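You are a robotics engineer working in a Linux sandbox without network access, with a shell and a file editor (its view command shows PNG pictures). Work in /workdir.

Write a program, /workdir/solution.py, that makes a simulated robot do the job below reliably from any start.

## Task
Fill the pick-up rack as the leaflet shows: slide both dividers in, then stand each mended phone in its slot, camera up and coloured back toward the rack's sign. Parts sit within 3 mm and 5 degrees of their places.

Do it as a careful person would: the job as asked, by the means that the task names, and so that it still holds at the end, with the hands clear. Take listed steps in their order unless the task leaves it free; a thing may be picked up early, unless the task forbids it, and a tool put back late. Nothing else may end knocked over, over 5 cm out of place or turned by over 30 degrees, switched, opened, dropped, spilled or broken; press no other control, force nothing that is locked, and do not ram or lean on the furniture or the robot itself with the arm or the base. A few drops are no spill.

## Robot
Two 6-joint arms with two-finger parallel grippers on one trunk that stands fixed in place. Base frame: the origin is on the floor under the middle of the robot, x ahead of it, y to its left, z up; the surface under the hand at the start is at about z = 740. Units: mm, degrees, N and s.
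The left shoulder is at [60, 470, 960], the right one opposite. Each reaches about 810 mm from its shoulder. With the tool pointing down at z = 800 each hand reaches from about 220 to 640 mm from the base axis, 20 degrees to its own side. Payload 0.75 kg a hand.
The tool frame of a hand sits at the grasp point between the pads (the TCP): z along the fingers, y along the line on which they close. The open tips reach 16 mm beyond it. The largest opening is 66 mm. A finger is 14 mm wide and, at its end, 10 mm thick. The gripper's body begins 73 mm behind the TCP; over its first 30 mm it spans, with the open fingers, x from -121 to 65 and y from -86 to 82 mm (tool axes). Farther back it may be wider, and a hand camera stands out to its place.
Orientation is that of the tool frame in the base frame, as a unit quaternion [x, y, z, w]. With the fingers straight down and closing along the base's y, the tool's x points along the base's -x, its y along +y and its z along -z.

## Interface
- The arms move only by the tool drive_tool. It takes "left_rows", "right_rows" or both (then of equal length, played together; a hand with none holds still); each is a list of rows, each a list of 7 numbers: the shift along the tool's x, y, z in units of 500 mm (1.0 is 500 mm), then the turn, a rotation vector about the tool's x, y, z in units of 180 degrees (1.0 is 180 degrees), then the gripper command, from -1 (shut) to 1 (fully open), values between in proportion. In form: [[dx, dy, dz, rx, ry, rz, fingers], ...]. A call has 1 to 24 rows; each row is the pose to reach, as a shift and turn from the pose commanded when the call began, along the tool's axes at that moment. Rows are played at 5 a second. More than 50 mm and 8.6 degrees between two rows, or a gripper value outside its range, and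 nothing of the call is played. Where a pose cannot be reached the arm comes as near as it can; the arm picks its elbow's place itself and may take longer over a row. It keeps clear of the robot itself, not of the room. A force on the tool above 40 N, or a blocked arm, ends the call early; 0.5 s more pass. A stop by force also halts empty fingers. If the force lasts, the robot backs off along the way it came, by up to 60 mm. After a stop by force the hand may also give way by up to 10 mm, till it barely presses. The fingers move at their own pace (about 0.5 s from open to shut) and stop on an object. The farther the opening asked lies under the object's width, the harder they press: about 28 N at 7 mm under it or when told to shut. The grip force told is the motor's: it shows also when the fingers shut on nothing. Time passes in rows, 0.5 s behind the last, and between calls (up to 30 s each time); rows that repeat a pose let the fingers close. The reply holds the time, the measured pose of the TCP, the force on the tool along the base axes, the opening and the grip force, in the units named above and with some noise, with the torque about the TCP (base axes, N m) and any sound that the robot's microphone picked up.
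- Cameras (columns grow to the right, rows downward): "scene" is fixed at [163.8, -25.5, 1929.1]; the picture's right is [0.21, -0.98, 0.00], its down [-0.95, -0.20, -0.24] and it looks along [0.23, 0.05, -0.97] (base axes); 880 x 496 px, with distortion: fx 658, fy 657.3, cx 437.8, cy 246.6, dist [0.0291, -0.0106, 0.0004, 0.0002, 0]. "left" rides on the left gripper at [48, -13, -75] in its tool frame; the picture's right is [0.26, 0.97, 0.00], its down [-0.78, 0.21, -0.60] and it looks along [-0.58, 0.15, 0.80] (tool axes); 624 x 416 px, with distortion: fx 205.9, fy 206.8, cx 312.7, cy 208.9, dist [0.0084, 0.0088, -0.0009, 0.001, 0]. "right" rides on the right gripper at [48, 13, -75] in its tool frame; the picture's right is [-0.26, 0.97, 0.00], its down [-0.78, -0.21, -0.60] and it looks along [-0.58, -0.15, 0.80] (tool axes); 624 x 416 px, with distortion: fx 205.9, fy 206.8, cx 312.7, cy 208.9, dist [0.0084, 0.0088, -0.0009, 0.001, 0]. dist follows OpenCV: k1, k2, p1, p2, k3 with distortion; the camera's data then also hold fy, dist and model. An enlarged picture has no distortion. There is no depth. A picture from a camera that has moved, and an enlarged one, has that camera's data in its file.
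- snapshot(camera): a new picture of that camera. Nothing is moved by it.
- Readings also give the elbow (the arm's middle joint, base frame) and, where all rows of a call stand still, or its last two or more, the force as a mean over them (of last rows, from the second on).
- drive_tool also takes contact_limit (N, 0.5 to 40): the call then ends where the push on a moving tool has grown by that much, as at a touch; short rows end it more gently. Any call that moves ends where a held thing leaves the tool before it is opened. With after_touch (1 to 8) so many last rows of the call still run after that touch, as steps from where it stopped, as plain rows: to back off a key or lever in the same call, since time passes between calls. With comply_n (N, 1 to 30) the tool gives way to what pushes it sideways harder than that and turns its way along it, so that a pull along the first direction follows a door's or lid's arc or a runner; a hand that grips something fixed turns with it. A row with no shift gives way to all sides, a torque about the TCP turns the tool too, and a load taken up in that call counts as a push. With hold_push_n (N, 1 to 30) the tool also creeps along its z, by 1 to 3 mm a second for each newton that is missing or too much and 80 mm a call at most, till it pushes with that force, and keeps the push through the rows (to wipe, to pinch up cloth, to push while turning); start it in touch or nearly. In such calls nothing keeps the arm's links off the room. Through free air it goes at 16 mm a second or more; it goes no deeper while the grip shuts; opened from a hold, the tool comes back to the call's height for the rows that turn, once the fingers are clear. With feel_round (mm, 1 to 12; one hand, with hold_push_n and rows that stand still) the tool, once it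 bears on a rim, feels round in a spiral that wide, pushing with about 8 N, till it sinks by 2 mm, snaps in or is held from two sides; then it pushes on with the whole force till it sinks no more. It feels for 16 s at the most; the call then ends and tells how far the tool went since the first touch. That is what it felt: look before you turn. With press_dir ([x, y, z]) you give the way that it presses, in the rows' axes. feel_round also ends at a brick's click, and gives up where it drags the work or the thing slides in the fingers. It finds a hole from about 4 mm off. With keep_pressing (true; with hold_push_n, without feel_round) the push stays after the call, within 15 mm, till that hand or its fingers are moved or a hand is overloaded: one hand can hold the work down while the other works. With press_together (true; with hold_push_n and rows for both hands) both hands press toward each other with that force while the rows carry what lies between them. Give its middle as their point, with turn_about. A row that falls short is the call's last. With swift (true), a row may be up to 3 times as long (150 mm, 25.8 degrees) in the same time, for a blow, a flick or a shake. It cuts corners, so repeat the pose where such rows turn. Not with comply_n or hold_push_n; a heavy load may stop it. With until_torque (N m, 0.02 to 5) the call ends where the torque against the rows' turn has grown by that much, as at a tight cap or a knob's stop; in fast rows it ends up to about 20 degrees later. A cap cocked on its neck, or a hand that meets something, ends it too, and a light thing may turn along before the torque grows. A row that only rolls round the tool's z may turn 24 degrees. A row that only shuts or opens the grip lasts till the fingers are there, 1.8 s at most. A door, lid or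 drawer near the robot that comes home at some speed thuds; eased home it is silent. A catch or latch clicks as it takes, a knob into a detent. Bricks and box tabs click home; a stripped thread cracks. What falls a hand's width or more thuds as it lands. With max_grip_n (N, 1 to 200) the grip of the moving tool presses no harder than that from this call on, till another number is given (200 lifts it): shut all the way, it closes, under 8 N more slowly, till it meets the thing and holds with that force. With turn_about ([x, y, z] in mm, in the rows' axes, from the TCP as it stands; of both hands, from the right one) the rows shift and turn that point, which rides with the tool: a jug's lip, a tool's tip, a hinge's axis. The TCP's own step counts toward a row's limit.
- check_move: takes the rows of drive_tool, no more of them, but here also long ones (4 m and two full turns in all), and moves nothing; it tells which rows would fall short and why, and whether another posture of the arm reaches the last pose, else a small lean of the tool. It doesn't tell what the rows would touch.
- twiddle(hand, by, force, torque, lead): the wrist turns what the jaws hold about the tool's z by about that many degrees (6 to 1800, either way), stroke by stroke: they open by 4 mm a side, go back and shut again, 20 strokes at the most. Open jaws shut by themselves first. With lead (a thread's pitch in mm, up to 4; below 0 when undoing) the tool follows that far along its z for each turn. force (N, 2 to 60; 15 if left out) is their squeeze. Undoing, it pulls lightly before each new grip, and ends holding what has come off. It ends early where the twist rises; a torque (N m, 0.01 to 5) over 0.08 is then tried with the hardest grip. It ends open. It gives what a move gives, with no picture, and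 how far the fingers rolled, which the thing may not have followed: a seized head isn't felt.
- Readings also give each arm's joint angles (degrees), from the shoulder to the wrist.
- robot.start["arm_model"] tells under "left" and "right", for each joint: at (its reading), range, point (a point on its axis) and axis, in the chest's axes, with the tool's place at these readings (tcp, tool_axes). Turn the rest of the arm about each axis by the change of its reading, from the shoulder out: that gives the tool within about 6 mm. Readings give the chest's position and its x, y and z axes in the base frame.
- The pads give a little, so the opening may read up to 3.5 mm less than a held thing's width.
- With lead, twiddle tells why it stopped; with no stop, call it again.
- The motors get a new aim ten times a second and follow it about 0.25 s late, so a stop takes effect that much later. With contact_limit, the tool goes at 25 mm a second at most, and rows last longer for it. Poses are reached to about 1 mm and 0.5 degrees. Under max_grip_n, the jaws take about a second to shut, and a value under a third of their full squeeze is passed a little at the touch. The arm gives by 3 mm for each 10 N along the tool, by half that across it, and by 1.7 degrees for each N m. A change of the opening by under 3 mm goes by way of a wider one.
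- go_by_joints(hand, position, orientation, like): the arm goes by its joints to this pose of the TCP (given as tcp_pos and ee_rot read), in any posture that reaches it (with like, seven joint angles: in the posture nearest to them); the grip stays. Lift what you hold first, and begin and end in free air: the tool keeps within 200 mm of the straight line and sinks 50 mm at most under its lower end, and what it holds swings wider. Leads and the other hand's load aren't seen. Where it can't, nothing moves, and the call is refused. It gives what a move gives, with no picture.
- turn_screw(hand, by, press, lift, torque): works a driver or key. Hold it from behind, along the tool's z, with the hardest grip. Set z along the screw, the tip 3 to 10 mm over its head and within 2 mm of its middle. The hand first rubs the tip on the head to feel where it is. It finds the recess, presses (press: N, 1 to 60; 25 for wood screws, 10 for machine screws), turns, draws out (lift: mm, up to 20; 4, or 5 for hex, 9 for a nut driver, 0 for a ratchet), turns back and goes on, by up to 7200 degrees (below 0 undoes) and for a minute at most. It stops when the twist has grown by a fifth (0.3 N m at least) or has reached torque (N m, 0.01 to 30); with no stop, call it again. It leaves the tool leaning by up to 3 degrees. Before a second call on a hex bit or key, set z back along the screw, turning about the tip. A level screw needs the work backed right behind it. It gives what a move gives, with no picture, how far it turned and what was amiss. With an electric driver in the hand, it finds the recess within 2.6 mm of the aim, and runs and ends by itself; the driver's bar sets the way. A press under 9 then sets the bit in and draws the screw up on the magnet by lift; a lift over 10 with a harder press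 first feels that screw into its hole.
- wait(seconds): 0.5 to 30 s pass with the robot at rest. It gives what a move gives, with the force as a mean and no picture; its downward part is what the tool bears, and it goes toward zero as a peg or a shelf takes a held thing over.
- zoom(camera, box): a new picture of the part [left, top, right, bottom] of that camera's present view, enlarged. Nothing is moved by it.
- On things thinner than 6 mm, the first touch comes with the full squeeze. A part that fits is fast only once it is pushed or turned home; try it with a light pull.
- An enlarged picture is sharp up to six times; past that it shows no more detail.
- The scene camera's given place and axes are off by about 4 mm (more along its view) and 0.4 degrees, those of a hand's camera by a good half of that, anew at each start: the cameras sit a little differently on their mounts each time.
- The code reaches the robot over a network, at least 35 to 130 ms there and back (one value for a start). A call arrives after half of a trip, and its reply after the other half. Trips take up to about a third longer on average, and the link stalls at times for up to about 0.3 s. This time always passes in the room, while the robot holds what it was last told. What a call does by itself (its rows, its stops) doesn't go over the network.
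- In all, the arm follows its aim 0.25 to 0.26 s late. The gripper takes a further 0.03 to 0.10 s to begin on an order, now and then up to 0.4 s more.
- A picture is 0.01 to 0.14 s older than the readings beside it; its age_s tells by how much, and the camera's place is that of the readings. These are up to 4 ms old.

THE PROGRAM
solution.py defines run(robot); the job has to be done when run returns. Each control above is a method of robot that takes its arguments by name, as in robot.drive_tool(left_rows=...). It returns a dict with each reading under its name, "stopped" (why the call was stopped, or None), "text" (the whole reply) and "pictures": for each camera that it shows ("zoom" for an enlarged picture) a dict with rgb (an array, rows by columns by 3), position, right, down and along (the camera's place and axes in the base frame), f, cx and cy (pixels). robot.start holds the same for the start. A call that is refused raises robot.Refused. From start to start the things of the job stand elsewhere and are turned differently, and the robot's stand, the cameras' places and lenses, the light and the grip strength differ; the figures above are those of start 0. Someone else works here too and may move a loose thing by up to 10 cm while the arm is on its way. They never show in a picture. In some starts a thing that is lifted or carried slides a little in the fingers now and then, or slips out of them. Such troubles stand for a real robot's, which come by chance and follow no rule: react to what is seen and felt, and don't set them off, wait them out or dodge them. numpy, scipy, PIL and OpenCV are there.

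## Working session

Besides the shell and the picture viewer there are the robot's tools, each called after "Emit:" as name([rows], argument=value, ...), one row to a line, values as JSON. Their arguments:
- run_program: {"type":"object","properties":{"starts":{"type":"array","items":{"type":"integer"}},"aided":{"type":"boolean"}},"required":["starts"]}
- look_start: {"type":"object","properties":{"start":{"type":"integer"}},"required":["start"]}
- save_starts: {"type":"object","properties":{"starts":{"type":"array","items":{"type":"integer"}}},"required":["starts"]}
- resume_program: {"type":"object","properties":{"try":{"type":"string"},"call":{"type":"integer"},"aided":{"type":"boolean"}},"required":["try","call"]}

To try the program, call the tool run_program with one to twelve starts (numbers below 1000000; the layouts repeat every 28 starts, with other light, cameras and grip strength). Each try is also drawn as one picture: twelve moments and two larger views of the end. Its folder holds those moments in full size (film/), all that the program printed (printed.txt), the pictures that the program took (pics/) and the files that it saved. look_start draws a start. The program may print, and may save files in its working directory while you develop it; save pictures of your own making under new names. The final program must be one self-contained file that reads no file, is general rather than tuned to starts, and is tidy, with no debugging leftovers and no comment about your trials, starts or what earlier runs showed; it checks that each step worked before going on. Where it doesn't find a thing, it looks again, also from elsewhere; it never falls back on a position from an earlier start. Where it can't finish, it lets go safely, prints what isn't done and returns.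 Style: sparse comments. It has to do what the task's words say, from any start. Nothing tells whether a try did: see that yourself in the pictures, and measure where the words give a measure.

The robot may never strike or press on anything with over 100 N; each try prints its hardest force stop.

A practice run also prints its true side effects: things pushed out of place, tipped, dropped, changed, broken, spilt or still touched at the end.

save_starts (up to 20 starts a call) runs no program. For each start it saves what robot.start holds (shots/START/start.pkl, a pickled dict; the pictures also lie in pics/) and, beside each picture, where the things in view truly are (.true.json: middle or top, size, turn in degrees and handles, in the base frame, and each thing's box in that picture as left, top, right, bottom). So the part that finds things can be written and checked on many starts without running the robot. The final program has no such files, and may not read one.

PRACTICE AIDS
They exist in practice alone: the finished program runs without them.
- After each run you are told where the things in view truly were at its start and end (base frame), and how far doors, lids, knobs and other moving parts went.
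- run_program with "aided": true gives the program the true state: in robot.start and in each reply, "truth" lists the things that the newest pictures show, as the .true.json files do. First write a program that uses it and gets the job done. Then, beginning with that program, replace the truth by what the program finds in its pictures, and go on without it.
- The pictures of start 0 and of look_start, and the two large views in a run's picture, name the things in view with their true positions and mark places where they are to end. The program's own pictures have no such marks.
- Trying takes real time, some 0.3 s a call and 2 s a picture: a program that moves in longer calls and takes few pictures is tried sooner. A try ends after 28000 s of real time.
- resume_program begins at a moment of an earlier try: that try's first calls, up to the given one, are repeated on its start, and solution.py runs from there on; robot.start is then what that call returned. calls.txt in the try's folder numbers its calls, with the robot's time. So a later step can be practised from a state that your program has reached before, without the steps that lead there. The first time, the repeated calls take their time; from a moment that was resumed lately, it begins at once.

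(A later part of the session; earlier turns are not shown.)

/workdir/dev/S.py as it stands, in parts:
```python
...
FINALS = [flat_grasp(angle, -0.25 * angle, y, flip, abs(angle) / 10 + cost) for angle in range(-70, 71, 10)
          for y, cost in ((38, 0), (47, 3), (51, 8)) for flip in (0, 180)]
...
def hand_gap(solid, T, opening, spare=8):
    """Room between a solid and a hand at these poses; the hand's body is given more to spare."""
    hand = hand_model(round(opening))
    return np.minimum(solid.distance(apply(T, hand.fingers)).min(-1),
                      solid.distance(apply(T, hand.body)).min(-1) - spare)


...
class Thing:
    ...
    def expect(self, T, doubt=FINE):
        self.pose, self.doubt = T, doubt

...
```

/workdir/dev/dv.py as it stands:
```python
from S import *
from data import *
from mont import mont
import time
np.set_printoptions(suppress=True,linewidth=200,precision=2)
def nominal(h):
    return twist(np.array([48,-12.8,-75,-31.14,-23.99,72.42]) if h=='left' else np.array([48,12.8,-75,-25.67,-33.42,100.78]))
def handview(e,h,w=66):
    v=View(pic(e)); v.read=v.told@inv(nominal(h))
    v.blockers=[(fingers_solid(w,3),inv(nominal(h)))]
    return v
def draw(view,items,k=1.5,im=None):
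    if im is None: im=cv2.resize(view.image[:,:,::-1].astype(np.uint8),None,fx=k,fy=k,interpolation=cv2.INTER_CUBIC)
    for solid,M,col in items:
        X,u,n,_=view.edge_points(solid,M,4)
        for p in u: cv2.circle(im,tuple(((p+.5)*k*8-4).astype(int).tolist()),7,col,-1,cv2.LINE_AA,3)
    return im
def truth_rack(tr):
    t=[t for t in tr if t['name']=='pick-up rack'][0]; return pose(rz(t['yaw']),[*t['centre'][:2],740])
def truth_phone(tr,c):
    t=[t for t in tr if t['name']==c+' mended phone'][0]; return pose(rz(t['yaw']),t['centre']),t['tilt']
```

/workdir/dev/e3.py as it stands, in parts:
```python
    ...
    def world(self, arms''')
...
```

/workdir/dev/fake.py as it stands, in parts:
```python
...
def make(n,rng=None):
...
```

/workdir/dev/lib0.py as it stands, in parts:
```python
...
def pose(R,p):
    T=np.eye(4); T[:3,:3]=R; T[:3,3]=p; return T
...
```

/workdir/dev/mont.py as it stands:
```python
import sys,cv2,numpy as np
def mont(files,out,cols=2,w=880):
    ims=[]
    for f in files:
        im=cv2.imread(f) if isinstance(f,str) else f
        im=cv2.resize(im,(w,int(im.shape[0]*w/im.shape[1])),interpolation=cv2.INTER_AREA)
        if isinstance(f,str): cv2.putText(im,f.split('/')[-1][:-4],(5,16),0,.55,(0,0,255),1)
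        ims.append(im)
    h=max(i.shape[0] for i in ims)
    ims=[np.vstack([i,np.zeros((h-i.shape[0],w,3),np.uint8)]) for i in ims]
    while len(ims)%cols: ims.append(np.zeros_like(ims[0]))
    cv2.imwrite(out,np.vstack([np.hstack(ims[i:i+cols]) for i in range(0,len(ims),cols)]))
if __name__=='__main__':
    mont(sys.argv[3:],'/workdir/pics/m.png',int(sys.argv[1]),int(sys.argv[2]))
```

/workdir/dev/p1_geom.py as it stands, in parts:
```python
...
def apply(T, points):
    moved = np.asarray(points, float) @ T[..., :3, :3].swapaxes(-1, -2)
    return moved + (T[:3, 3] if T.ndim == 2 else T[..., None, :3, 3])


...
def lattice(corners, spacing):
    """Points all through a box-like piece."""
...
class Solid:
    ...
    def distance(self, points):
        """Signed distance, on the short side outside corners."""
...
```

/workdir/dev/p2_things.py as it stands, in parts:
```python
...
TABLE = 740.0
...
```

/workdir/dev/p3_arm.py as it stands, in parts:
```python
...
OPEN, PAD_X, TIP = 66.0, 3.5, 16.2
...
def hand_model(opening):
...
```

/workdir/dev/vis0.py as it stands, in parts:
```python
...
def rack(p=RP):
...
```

View /workdir/pics/m.png

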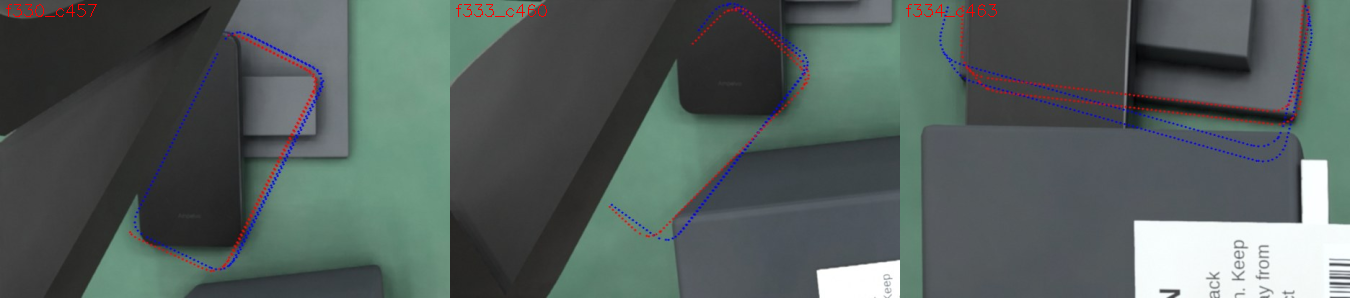

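```bash
cd /workdir/dev; cat p3_arm.py; sed -n 60,153p p1_geom.py; sed -n 1,110p p6_control.py
```

```text
# ---------------------------------------------------------------- arm geometry

SIDES = ("left", "right")
SHOULDER = {"left": np.array([60.0, 470, 960]), "right": np.array([60.0, -470, 960])}
MIRROR = {"left": np.array([-1, 1, 1, -1, 1, -1]), "right": np.ones(6)}
UPPER, FORE, HAND, BEND = 305.94, 300.0, 199.7, 11.31


def turns(axis, angles):
    a = np.radians(angles)
    i, j = (axis + 1) % 3, (axis + 2) % 3
    R = np.zeros(np.shape(a) + (3, 3))
    R[..., axis, axis] = 1
    R[..., i, i] = R[..., j, j] = np.cos(a)
    R[..., j, i], R[..., i, j] = np.sin(a), -np.sin(a)
    return R


def links(side, q):
    """Elbow, wrist and tool pose for rows of six joint angles."""
    base = turns(2, q[..., 0])
    elbow = SHOULDER[side] + UPPER * (base @ turns(1, q[..., 1] + BEND))[..., 2]
    fore = base @ turns(1, q[..., 1] + q[..., 2])
    wrist = elbow + FORE * fore[..., 2]
    T = np.zeros(q.shape[:-1] + (4, 4))
    T[..., :3, :3] = fore @ turns(2, q[..., 3]) @ turns(1, q[..., 4]) @ turns(2, q[..., 5])
    T[..., :3, 3] = wrist + HAND * T[..., :3, 2]
    T[..., 3, 3] = 1
    return elbow, wrist, T


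def forward(side, q):
    return links(side, q)[2]


def inverse(side, T):
    """Joint angles with the wrist bent forward; out of reach, the elbow comes out straight."""
    w = T[..., :3, 3] - HAND * T[..., :3, 2] - SHOULDER[side]
    d = np.linalg.norm(w, axis=-1)
    elbow = np.arccos(np.clip((d * d - UPPER ** 2 - FORE ** 2) / (2 * UPPER * FORE), -1, 1))
    lean = np.arccos(w[..., 2] / d) - np.arctan2(FORE * np.sin(elbow), UPPER + FORE * np.cos(elbow))
    swing = np.arctan2(w[..., 1], w[..., 0])
    fore = turns(2, np.degrees(swing)) @ turns(1, np.degrees(lean + elbow))
    M = fore.swapaxes(-1, -2) @ T[..., :3, :3]
    q = [swing, lean, elbow, np.arctan2(M[..., 1, 2], M[..., 0, 2]), np.arccos(np.clip(M[..., 2, 2], -1, 1)),
         np.arctan2(M[..., 2, 1], -M[..., 2, 0])]
    return np.degrees(np.stack(q, -1)) + [0, -BEND, BEND, 0, 0, 0]


LOWEST, HIGHEST = np.array([-120, -95, 24, -168, 14, -169]), np.array([120, 68, 165, 168, 121, 169])
OPEN, PAD_X, TIP = 66.0, 3.5, 16.2
RAILS = [np.array([(x, y, z) for y, xs in ((0, (-38, 33)), (end, (-22, 22))) for x in xs for z in (-100, -73)])
         for end in (-82, 82)]
BODY = [box(33, 66, -29, 29, -97, -69), box(-41, 33, -24, 24, -130, -83), box(-120, -41, -32, 32, -140, -90),
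        box(-38, 38, -42, 42, -165, -130)]
Hand = namedtuple("Hand", "solid fingers body")


@lru_cache(None)
def hand_model(opening):
    levels = (PAD_X - 6, PAD_X + 6, 3.5, TIP), (-27, 27, 28, -46), (-24, 24, 29, -73)
    tips, roots = ([np.array([(level[i], side * (opening / 2 + k * level[2]), level[3])
                              for i in (0, 1) for k in (0, 1) for level in pair]) for side in (-1, 1)]
                   for pair in (levels[:2], levels[1:]))
    body = [lattice(piece, 30) for piece in roots + BODY] + [lattice(piece, (12, 40, 30)) for piece in RAILS]
    return Hand(Solid(tips + roots + RAILS + BODY), np.vstack([lattice(piece, (20, 30, 9)) for piece in tips]),
                np.vstack(body))


def strain(q):
    """How awkward postures are; infinite beyond the joints' ranges."""
    room = np.minimum(q - LOWEST, HIGHEST - q)
    cost = (np.clip(1 - room / [20, 9, 36, 25, 16, 25], 0, 1) ** 2) @ [3, 5, 50, 3, 4, 3]
    return np.where((room >= 0).all(-1), cost, np.inf)
    return pose(rot(d[3:]), d[:3])


def untwist(T):
    return np.concatenate([T[..., :3, 3], rotvec(T)], -1)


def apart(A, B):
    return np.linalg.norm(A[:3, 3] - B[:3, 3]), np.linalg.norm(rotvec(A[:3, :3].T @ B[:3, :3]))


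def between(A, B, share):
    turn = rot(share * rotvec(A[:3, :3].T @ B[:3, :3]))
    return pose(A[:3, :3] @ turn, A[:3, 3] + share * (B[:3, 3] - A[:3, 3]))


def heading(T):
    return np.degrees(np.arctan2(T[1, 0], T[0, 0]))


def unit(v):
    return v / (np.linalg.norm(v, axis=-1, keepdims=True) + 1e-12)


def wrap(angle):
    return (angle + 180) % 360 - 180


# ---------------------------------------------------------------- solids


def box(x0, x1, y0, y1, z0, z1):
    return np.array([(x, y, z) for x in (x0, x1) for y in (y0, y1) for z in (z0, z1)], float)


def prism(outline, x0, x1):
    return np.array([(x, y, z) for x in (x0, x1) for y, z in outline], float)


def lattice(corners, spacing):
    """Points all through a box-like piece."""
    points = corners.reshape(2, 2, 2, 3)
    for axis, step in enumerate(np.broadcast_to(spacing, 3)):
        a, b = np.split(points, 2, axis)
        count = int(np.linalg.norm(b - a, axis=-1).max() / step) + 2
        points = np.concatenate([a + share * (b - a) for share in np.linspace(0, 1, count)], axis)
    return points.reshape(-1, 3)


class Solid:
    """A union of convex pieces, each given by its corners."""

    def __init__(self, corners):
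        self.corners = list(corners)
        self.points = np.vstack(corners)
        self.hulls = [ConvexHull(piece) for piece in corners]
        self.pieces = [h.equations[np.unique(h.equations.round(4) + 0.0, axis=0, return_index=True)[1]]
                       for h in self.hulls]
        self.planes = np.vstack(self.pieces)
        self.first = np.cumsum([0] + [len(p) for p in self.pieces])

    @cached_property
    def edges(self):
        """For each edge its ends, the normals of its two faces and the middle of its piece."""
        return np.array([np.vstack([h.points[np.delete(ends, k)], h.equations[[i, j], :3], h.points.mean(0)])
                         for h in self.hulls for i, ends in enumerate(h.simplices)
                         for k, j in enumerate(h.neighbors[i])
                         if j > i and h.equations[i, :3] @ h.equations[j, :3] < 0.99])

    def cast(self, origin, rays):
        """Distance factor and plane number of the first hit of each ray (inf and -1 for none)."""
        rays = np.ascontiguousarray(rays.T, np.float32)
        best = np.full(rays.shape[1], np.inf, np.float32)
        face = np.full(rays.shape[1], -1)
        for planes, first in zip(self.pieces, self.first):
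            height = (planes[:, :3] @ origin + planes[:, 3]).astype(np.float32)
            front = np.flatnonzero(height > 0)
            if not len(front):
                continue
            rate = (-planes[:, :3].T / np.where(abs(height) < 1e-6, -1e-6, height)).T.astype(np.float32) @ rays
            enter = rate[front].min(0)
            hit = np.flatnonzero((enter > np.maximum(rate[height <= 0].max(0), 1e-9)) & (enter > 1 / best))
            best[hit] = 1 / enter[hit]
            face[hit] = first + front[rate[front][:, hit].argmin(0)]
        return best, face

    def distance(self, points):
        """Signed distance, on the short side outside corners."""
        flat = np.ascontiguousarray(points.reshape(-1, 3).T, np.float32)
        nearest = np.full(flat.shape[1], np.inf, np.float32)
        for planes in self.pieces:
            planes = planes.astype(np.float32)
            np.minimum(nearest, (planes[:, :3] @ flat + planes[:, 3:]).max(0), out=nearest)
        return nearest.reshape(points.shape[:-1])


# ---------------------------------------------------------------- moving and looking


class Trouble(Exception):
    """A step did not work."""


class Arm:
    """Joint angles q are as read; poses are true ones, as far as the calibration knows."""

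    def __init__(self, side, start):
        self.side, self.errors = side, np.zeros(9)
        self.take(start)
        self.mount = self.lens = inv(forward(side, self.q)) @ View(start["pictures"][side]).told
        self.aim, self.opening = self.q.copy(), OPEN
        self.load = self.grasp = self.seized = None
        self.drags, self.askew = [6.0], 0
        self.lag = np.c_[[0, 1.55, 0.3, 0, 0, 0], [0.19, 1.15, 0.46, 0.2, 0.24, 0.22], [0, 1.1, 0, 0.35, 0.27, 0]]
        self.doubt = np.array([np.diag([0.1, 0.02, 0.05])] * 6)

    def take(self, reply):
        self.told_angles = list(reply[self.side + "_joint angles"])
        self.q = np.delete(self.told_angles, 2) * MIRROR[self.side]
        self.width, self.upward_force = reply[self.side + "_gripper_width"], reply[self.side + "_wrist_force"][2]

    def stretched(self):
        """With the elbow nearly straight, the joints' friction alone can read as a force that stops a move."""
        return self.q[2] < 56

    def holds(self, grasp):
        return abs(self.width - grasp.width + 0.8) < min(4.5, 0.45 * grasp.width)

    def tool(self, q=None, errors=None):
        errors = self.errors if errors is None else errors
        T = forward(self.side, (self.q if q is None else q) + errors[..., :6])
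        T[..., :3, 3] += errors[..., 6:]
        return T

    def joints(self, T):
        return inverse(self.side, shift(*-self.errors[6:]) @ T) - self.errors[:6]

    def load_pose(self):
        return self.tool() @ inv(self.grasp.G)

    def bones(self, q):
        elbow, wrist, T = links(self.side, q + self.errors[:6])
        chain = np.stack([(SHOULDER[self.side] + elbow) / 2, elbow, wrist, T[..., :3, 3] - 140 * T[..., :3, 2]], -2)
        return chain + self.errors[6:]

    def aims(self, path):
        """Commands that lead each joint by what its friction and sag will hold it back."""
        at, aim, way, out = self.q.copy(), self.aim.copy(), np.zeros(6), []
        for q in path:
            moves = abs(q - at) > 0.09
            way = np.where(moves, np.sign(q - at), way)
            aim = np.where(moves, q - (self.lag * lag_terms(q, way)).sum(1), aim)
            at = np.where(moves, q, at)
            out.append(aim)
        return np.array(out), way

    def at_ease(self, share):
        """A command that holds the arm where it is, without pushing against friction or what it touches."""
        neutral = self.q - (self.lag * lag_terms(self.q, np.zeros(6))).sum(1)
        return neutral + np.clip(self.aim - neutral, -share * self.lag[:, 1], share * self.lag[:, 1])

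    def learn_lag(self, before, way):
        for j, terms in enumerate(lag_terms(self.q, way)):
            self.doubt[j] += np.diag([0.001, 0.0002, 0.0001]) * (1 + min(abs(self.q - before).max(), 30) / 3)
            surprise = np.clip(self.q[j] - self.aim[j] - terms @ self.lag[j], -1.2, 1.2)
            if way[j] and (abs(self.q[j] - before[j]) > 0.15 or surprise * way[j] < 0):
                gain = self.doubt[j] @ terms / (terms @ self.doubt[j] @ terms + 0.06)
                self.lag[j] += gain * surprise
                self.lag[j, 1] = np.clip(self.lag[j, 1], 0, 2.5)
                self.doubt[j] -= np.outer(gain, terms @ self.doubt[j])


def lag_terms(q, way):
    """For each joint an offset, friction against its way, and sag under the weight that it bears."""
    angles = np.radians([q[1] + BEND, q[1] + q[2], q[3], q[4]])
    (upper, fore, roll, bend), cosines = np.sin(angles), np.cos(angles)
    weight = np.array([0, upper + 0.85 * fore - 1.4, 0, -fore * roll * bend,
                       fore * cosines[2] * cosines[3] + cosines[1] * bend, 0])
    return np.c_[np.ones(6), -way * (1 + weight * [0, 0.5, 0, 0, 0, 0]), weight]


def row_lengths(side, path):
    """How many rows at full speed each leg of a path of joint angles takes."""
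    T = forward(side, path)
    cosine = (np.einsum("nij,nij->n", T[1:, :3, :3], T[:-1, :3, :3]) - 1) / 2
    return np.max([np.linalg.norm(np.diff(T[:, :3, 3], axis=0), axis=1) / 47,
                   np.degrees(np.arccos(cosine.clip(-1, 1))) / 8.2, abs(np.diff(path, axis=0)).max(1) / 12], 0)


def split_legs(path, extra):
    return np.vstack([path[:1]] + [np.linspace(a, b, int(n) + 2)[1:] for a, b, n in zip(path, path[1:], extra)])


def subdivide(path, step):
    return split_legs(path, abs(np.diff(path, axis=0)).max(1) / step)


class Calibration:
    """Joint zeros, base shifts and the scene camera's mount, fitted to each arm's sightings of one thing."""

    PARTS = {"left": np.arange(9), "right": np.arange(9, 18), "scene": np.arange(18, 24)}
    PRIOR = np.array(([1, 0.5, 0.5, 3, 2, 3, 3, 3, 3] * 2) + [4, 4, 6, 0.4, 0.4, 0.4]) ** -2.0

    def __init__(self, arms):
```

```bash
cd /workdir/dev; cat > t104.py <<'EOF'
from fake import *
j,r=make(1)
for t in j.bench.dividers+j.bench.phones: t.expect(j.rack.pose@t.place); t.seat=t.place
t=j.bench.rows[2][0]
w=j.bench.world(but=[t],floor=TABLE)
def fine(T,o):
    h=hand_model(o); P=np.vstack([lattice(p,(6,30,1.0)) for p in h.solid.corners[:2]])
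    return w.distance(apply(T,P)).min()
for g in FINALS[:90:2]:
    ang=round(np.degrees(np.arctan2(g.G[0,2],-g.G[1,2])))
    if ang in (0,-20,-40): print(ang,apply(g.G,[PAD_X,0,TIP])[1].round(),[(round(float(hand_gap(w,t.pose@g.G,o,0)),1),round(float(fine(t.pose@g.G,o)),1)) for o in (8,16,18,22,26)])
EOF
python3 t104.py; cd ../runs; grep -h -A3 -E '^    grip c[0-9]+ right (18|22|26)' 026_*/dbg.txt | grep -E 'grip' | awk '{print $4}' | sort | uniq -c; python3 - <<'EOF'
import re,glob,numpy as np
np.set_printoptions(suppress=True,precision=1,linewidth=220)
# how neighbours shift between successive reviews, by relation to the phone that was just placed
L=(("white","blue","orange"),("green","pink","black"),("red","yellow","purple"))
pos={c:(i,j) for i,r in enumerate(L) for j,c in enumerate(r)}
R={}
for d in sorted(glob.glob('/workdir/runs/026_start*')):
    last={};cur=None
    for l in open(d+'/dbg.txt'):
        w=l.split()
        if l.startswith(' > review') and 'phone' in l: cur=w[5]
        if w and w[0]=='AGREED' and w[2]=='phone':
            v=np.array(re.findall(r'\[([^\]]*)\]',l)[0].split(),float)[:2]
            if w[1] in last and w[1]!=cur:
                k=(pos[w[1]][0]-pos[cur][0],abs(pos[w[1]][1]-pos[cur][1])); R.setdefault(k,[]).append(v-last[w[1]])
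            last[w[1]]=v
for k in sorted(R): a=np.array(R[k]); print(k,len(a),a.mean(0),a.std(0),np.sort(a[:,1])[[0,1,-2,-1]])
EOF
```

```text
-40 38.0 [(-1.5, 0.5), (-1.5, 0.5), (-1.5, -0.5), (-2.5, -2.5), (-2.5, -3.5)]
-40 47.0 [(4.5, 4.5), (0.5, 0.5), (-0.5, -0.5), (-1.0, -1.8), (-1.4, -3.0)]
-40 51.0 [(4.5, 4.5), (3.0, 1.5), (2.6, 1.0), (0.6, -0.1), (-1.4, -1.4)]
-20 38.0 [(7.6, 6.7), (6.6, 4.3), (5.6, 3.8), (3.6, 2.4), (1.6, 0.9)]
-20 47.0 [(10.4, 9.0), (8.8, 6.3), (8.7, 5.6), (6.7, 4.5), (4.7, 3.3)]
-20 51.0 [(10.6, 10.3), (9.5, 7.6), (8.7, 7.0), (6.7, 5.5), (4.8, 4.0)]
0 38.0 [(10.6, 8.9), (6.6, 5.9), (5.6, 5.3), (4.2, 4.0), (4.2, 2.4)]
0 47.0 [(13.2, 11.4), (9.7, 8.7), (8.7, 8.0), (6.7, 6.3), (5.4, 5.0)]
0 51.0 [(13.7, 12.7), (9.7, 9.7), (9.4, 9.0), (9.4, 7.6), (7.8, 6.0)]
     28 18.0
     27 22.0
     62 26.0
(-2, 0) 39 [-0.  -0.1] [0.1 0.2] [-0.7 -0.6  0.3  0.7]
(-2, 1) 52 [ 0. -0.] [0.1 0.2] [-0.5 -0.3  0.3  0.6]
(-2, 2) 26 [0. 0.] [0.2 0.3] [-0.4 -0.3  0.5  0.7]
(-1, 0) 76 [0. 0.] [0.2 0.4] [-0.4 -0.3  2.1  2.3]
(-1, 1) 100 [ 0. -0.] [0.1 0.1] [-0.5 -0.3  0.2  0.3]
(-1, 2) 52 [ 0.  -0.1] [0.1 0.4] [-1.8 -1.5  0.4  0.5]
(0, 1) 74 [ 0.  -0.1] [0.2 0.2] [-0.6 -0.4  0.3  0.5]
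(0, 2) 37 [ 0.  -0.1] [0.2 0.2] [-0.5 -0.5  0.3  0.3]
```

```bash
cd /workdir/runs/026_start171; sed -n 683,720p dbg.txt | grep -v scene | cut -c1-170; grep -E 'left [a-z]+ phone' dbg.txt | sed -E 's/.*c([0-9]+) left ([a-z]+) .*err (\[[^]]*\]).*/\1 \2 \3/' | tr '\n' ';' | cut -c1-1500; python3 ../../dev/mont.py 3 500 f351_c432.jpg f363_c456.jpg $(ls f*_c47[0-9].jpg | tail -1)
```

```text
 > recover 460 t 608.0
    grip c460 left 66.0 w 66.0 0.0
    line c461 left off [ 0.7 -0.2  0.6  0.1 -0.2  0. ] F [15.4 -2.2 -6.6] w 66.0
    go c461-462 left at [  60.  795. 1030.] q [ 89.  -6. 103.   5.  83.   1.] off [ 1.3  1.1  1.6 -0.   0.2  0.3] w 66.0
 > pick 471 t 613.8 black phone
    go c472-473 left at [445.7 452.1 845.2] q [  9.  10. 130. -52.  30. -88.] off [ 0.4  0.  -0.8 -0.   0.   0.3] w 66.0
  f373 c474 left black phone q 0.64 n 140 col 0.4 plain 0.92 end 2.71 d [ 5.   6.5 -9.3  1.1 -2.7  0.7] err [ 0.8 -6.9 -2.4] yaw 0.1 (tilt 1/4)
  f374 c474 left black phone q 0.65 n 161 col 0.4 plain 0.92 end 2.72 d [ 4.5  6.4 -8.3  0.1 -0.3  0.2] err [ 0.7 -6.7 -1.3] yaw -0.3 (tilt 0/4)
  f375 c474 left black phone q 0.66 n 143 col 0.4 plain 0.92 end 2.71 d [ 5.2  6.6 -9.7  1.3 -2.3  0.6] err [ 0.9 -7.2 -2.9] yaw 0.1 (tilt 1/4)
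    go c474-475 left at [457.1 407.7 825.8] q [-10.  22. 108.   3.  50.  -8.] off [-0.  -1.2 -0.7  0.3 -0.1 -0.2] w 66.0
  f376 c476 left black phone q 0.80 n 151 col 0.3 plain 0.88 end 2.18 d [-1.8  1.5 -1.6  0.3 -1.9 -0.5] err [ 2.3 -5.1 -4.1] yaw -0.4 (tilt 3/4)
    line c477 left off [-0.4 -0.6 -0.5  0.1 -0.3 -0.2] F [-15.7   1.6   5.7] w 66.0
  f377 c478 left black phone q 0.89 n 134 col 0.3 plain 0.81 end 2.11 d [ 0.3 -0.8  1.4 -0.1 -1.3 -0.2] err [ 1.4 -5.3 -2.7] yaw -0.6 (tilt 4/4)
    line c479 left off [-0.4 -0.   0.1  0.1  0.   0.2] F [ 3.7 -0.5  5.1] w 66.0
    line c480 left off [-0.2  0.1 -2.8  0.  -0.1 -0. ] F [-0.3  0.8 11.1] w 66.0
    line c481 left off [-0.5  0.1 -2.8  0.  -0.2 -0.1] F [ 2.3  0.9 12.3] w 66.0
    grip c482 left 0 w 58.5 29.7
  HOLD left wide  tip [  0.  -27.4  -0.2] dir [  0.   0. -10.] q [ -7.  33. 104.  -1.  41.  -1.]
    line c483 left off [ 1.  -1.9  3.1  0.2  0.5  0. ] F [ -3.2   0.1 -10.8] w 58.5
  f378 c484 left black phone q 0.83 n 125 col 0.4 d [-0.1  1.1  0.4 -0.1  0.4 -1.2] err [ 1.6 -6.2 -2.4] yaw -0.6 (tilt 4/4)
  f379 c484 left black phone q 0.81 n 131 col 0.4 d [ 0.1  0.9  1.1 -0.5  0.6 -1.1] err [ 1.4 -6.4 -1.7] yaw -0.5 (tilt 4/4)
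 > hand_over 484 t 636.7 left
    go c484-485 left at [432.5  57.4 879. ] q [-46.  30.  87.  -9.  39.  34.] off [ 0.9  0.1  1.3 -0.   0.1 -0.1] w 58.5
  f380 c486 left black phone q 0.81 n 121 col 0.3 d [ 0.4  0.9  0.7 -0.3  0.7 -1. ] err [-1.6 -7.8 -2.3] yaw -0.4 (tilt 26/26)
  f381 c486 left black phone q 0.78 n 130 col 0.3 d [ 0.5  0.7  1.3 -0.3  0.7 -1.1] err [-1.9 -7.4 -1.9] yaw -0.5 (tilt 26/26)
    go c486-487 right at [479.8 -74.8 929.6] q [ 25.  43.  70.  71.  73. -21.] off [-0.1  0.3 -0.7  0.3 -0.1 -0.4] w 31.7
  f382 c488 right black phone q 0.71 n 63 col 0.2 d [-1.2  2.8 -1.3  3.8  0.   2.3] err [-0.4 -8.3 -3.1] yaw 1.7 (tilt 30/26)
  f383 c488 right black phone q 0.74 n 106 col 0.2 d [-4.1  0.6  3.6 -1.1  0.   0.4] err [ 0.7 -3.5  0.6] yaw -0.0 (tilt 25/26)
    line c489 right off [-0.6 -0.7 -0.4 -0.  -0.1 -0. ] F [-19.4 -10.7   1.2] w 31.7
  f384 c490 right black phone q 0.78 n 109 col 0.3 d [-2.9 -2.4  4.8 -4.8 -0.  -1.1] err [ 0.5 -3.1 -0.1] yaw 0.7 (tilt 25/26)
 > calibrate 83 t 80.7 left white phone ;87 white [10.7 10.4 -1.3];90 white [-2.  -9.3 -0.8];93 white [-2.6 -5.  -2.8];96 white [-1.9 -6.  -1.6];98 white [-1.  -5.2 -2.4];190 white [-1.  -6.5 -1.1];192 white [-0.6 -6.6 -1.3];197 white [ 0.3 -6.2 -1.9];197 white [ 0.3 -6.2 -1.8];199 white [-1.7 -6.8 -0.9];199 white [-1.8 -6.8 -0.8];238 blue [ 0.2 -7.1 -1.8];240 blue [ 0.2 -7.2 -1.6];246 blue [ 0.3 -6.9 -2.7];246 blue [ 0.4 -6.9 -2.8];248 blue [-3.3 -6.6 -2. ];248 blue [-3.3 -6.6 -2. ];284 orange [-2.1 -5.8 -1.6];286 orange [-2.9 -6.5 -1.3];291 orange [-2.6 -5.8 -2.4];291 orange [-2.6 -5.8 -2.4];293 orange [-2.9 -7.4 -1.2];293 orange [-2.5 -7.5 -1.9];336 green [-1.7 -8.2 -3.1];338 green [-2.2 -8.2 -2.7];343 green [-1.3 -7.  -3.3];343 green [-1.4 -7.  -3.3];346 green [-1.6 -7.1 -1.7];346 green [-1.5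 -7.  -1.6];386 pink [ 1.5 -4.8 -1.8];388 pink [ 1.6 -5.1 -1.3];393 pink [ 1.4 -5.2 -2. ];393 pink [ 1.4 -5.2 -2. ];395 pink [-1.4 -7.1  0.5];395 pink [-1.6 -7.3 -2.2];430 black [ 1.2 -4.9 -2.6];432 black [ 1.4 -5.3 -2.4];451 black [ 1.  -5.5 -1.8];454 black [ 3.1 -5.6 -3.6];456 black [ 1.7 -5.1 -3.1];474 black [ 0.8 -6.9 -2.4];474 black [ 0.7 -6.7 -1.3];474 black [ 0.9 -7.2 -2.9];476 black [ 2.3 -5.1 -4.1];478 black [ 1.4 -5.3 -2.7];484 black [ 1.6 -6.2 -2.4];484 black [ 1.4 -6.4 -1.7];486 black [-1.6 -7.8 -2.3];486 black [-1.9 -7.4 -1.9];522 red [-1.3 -6.4 -2.2];524 red [-2.1 -6.6 -1.1];529 red [-1.1 -6.3 -1.9];529 red [-1.  -6.3 -1.9];531 red [-3.3 -7.6 -1.6];531 red [-3.3 -7.6 -1.
```

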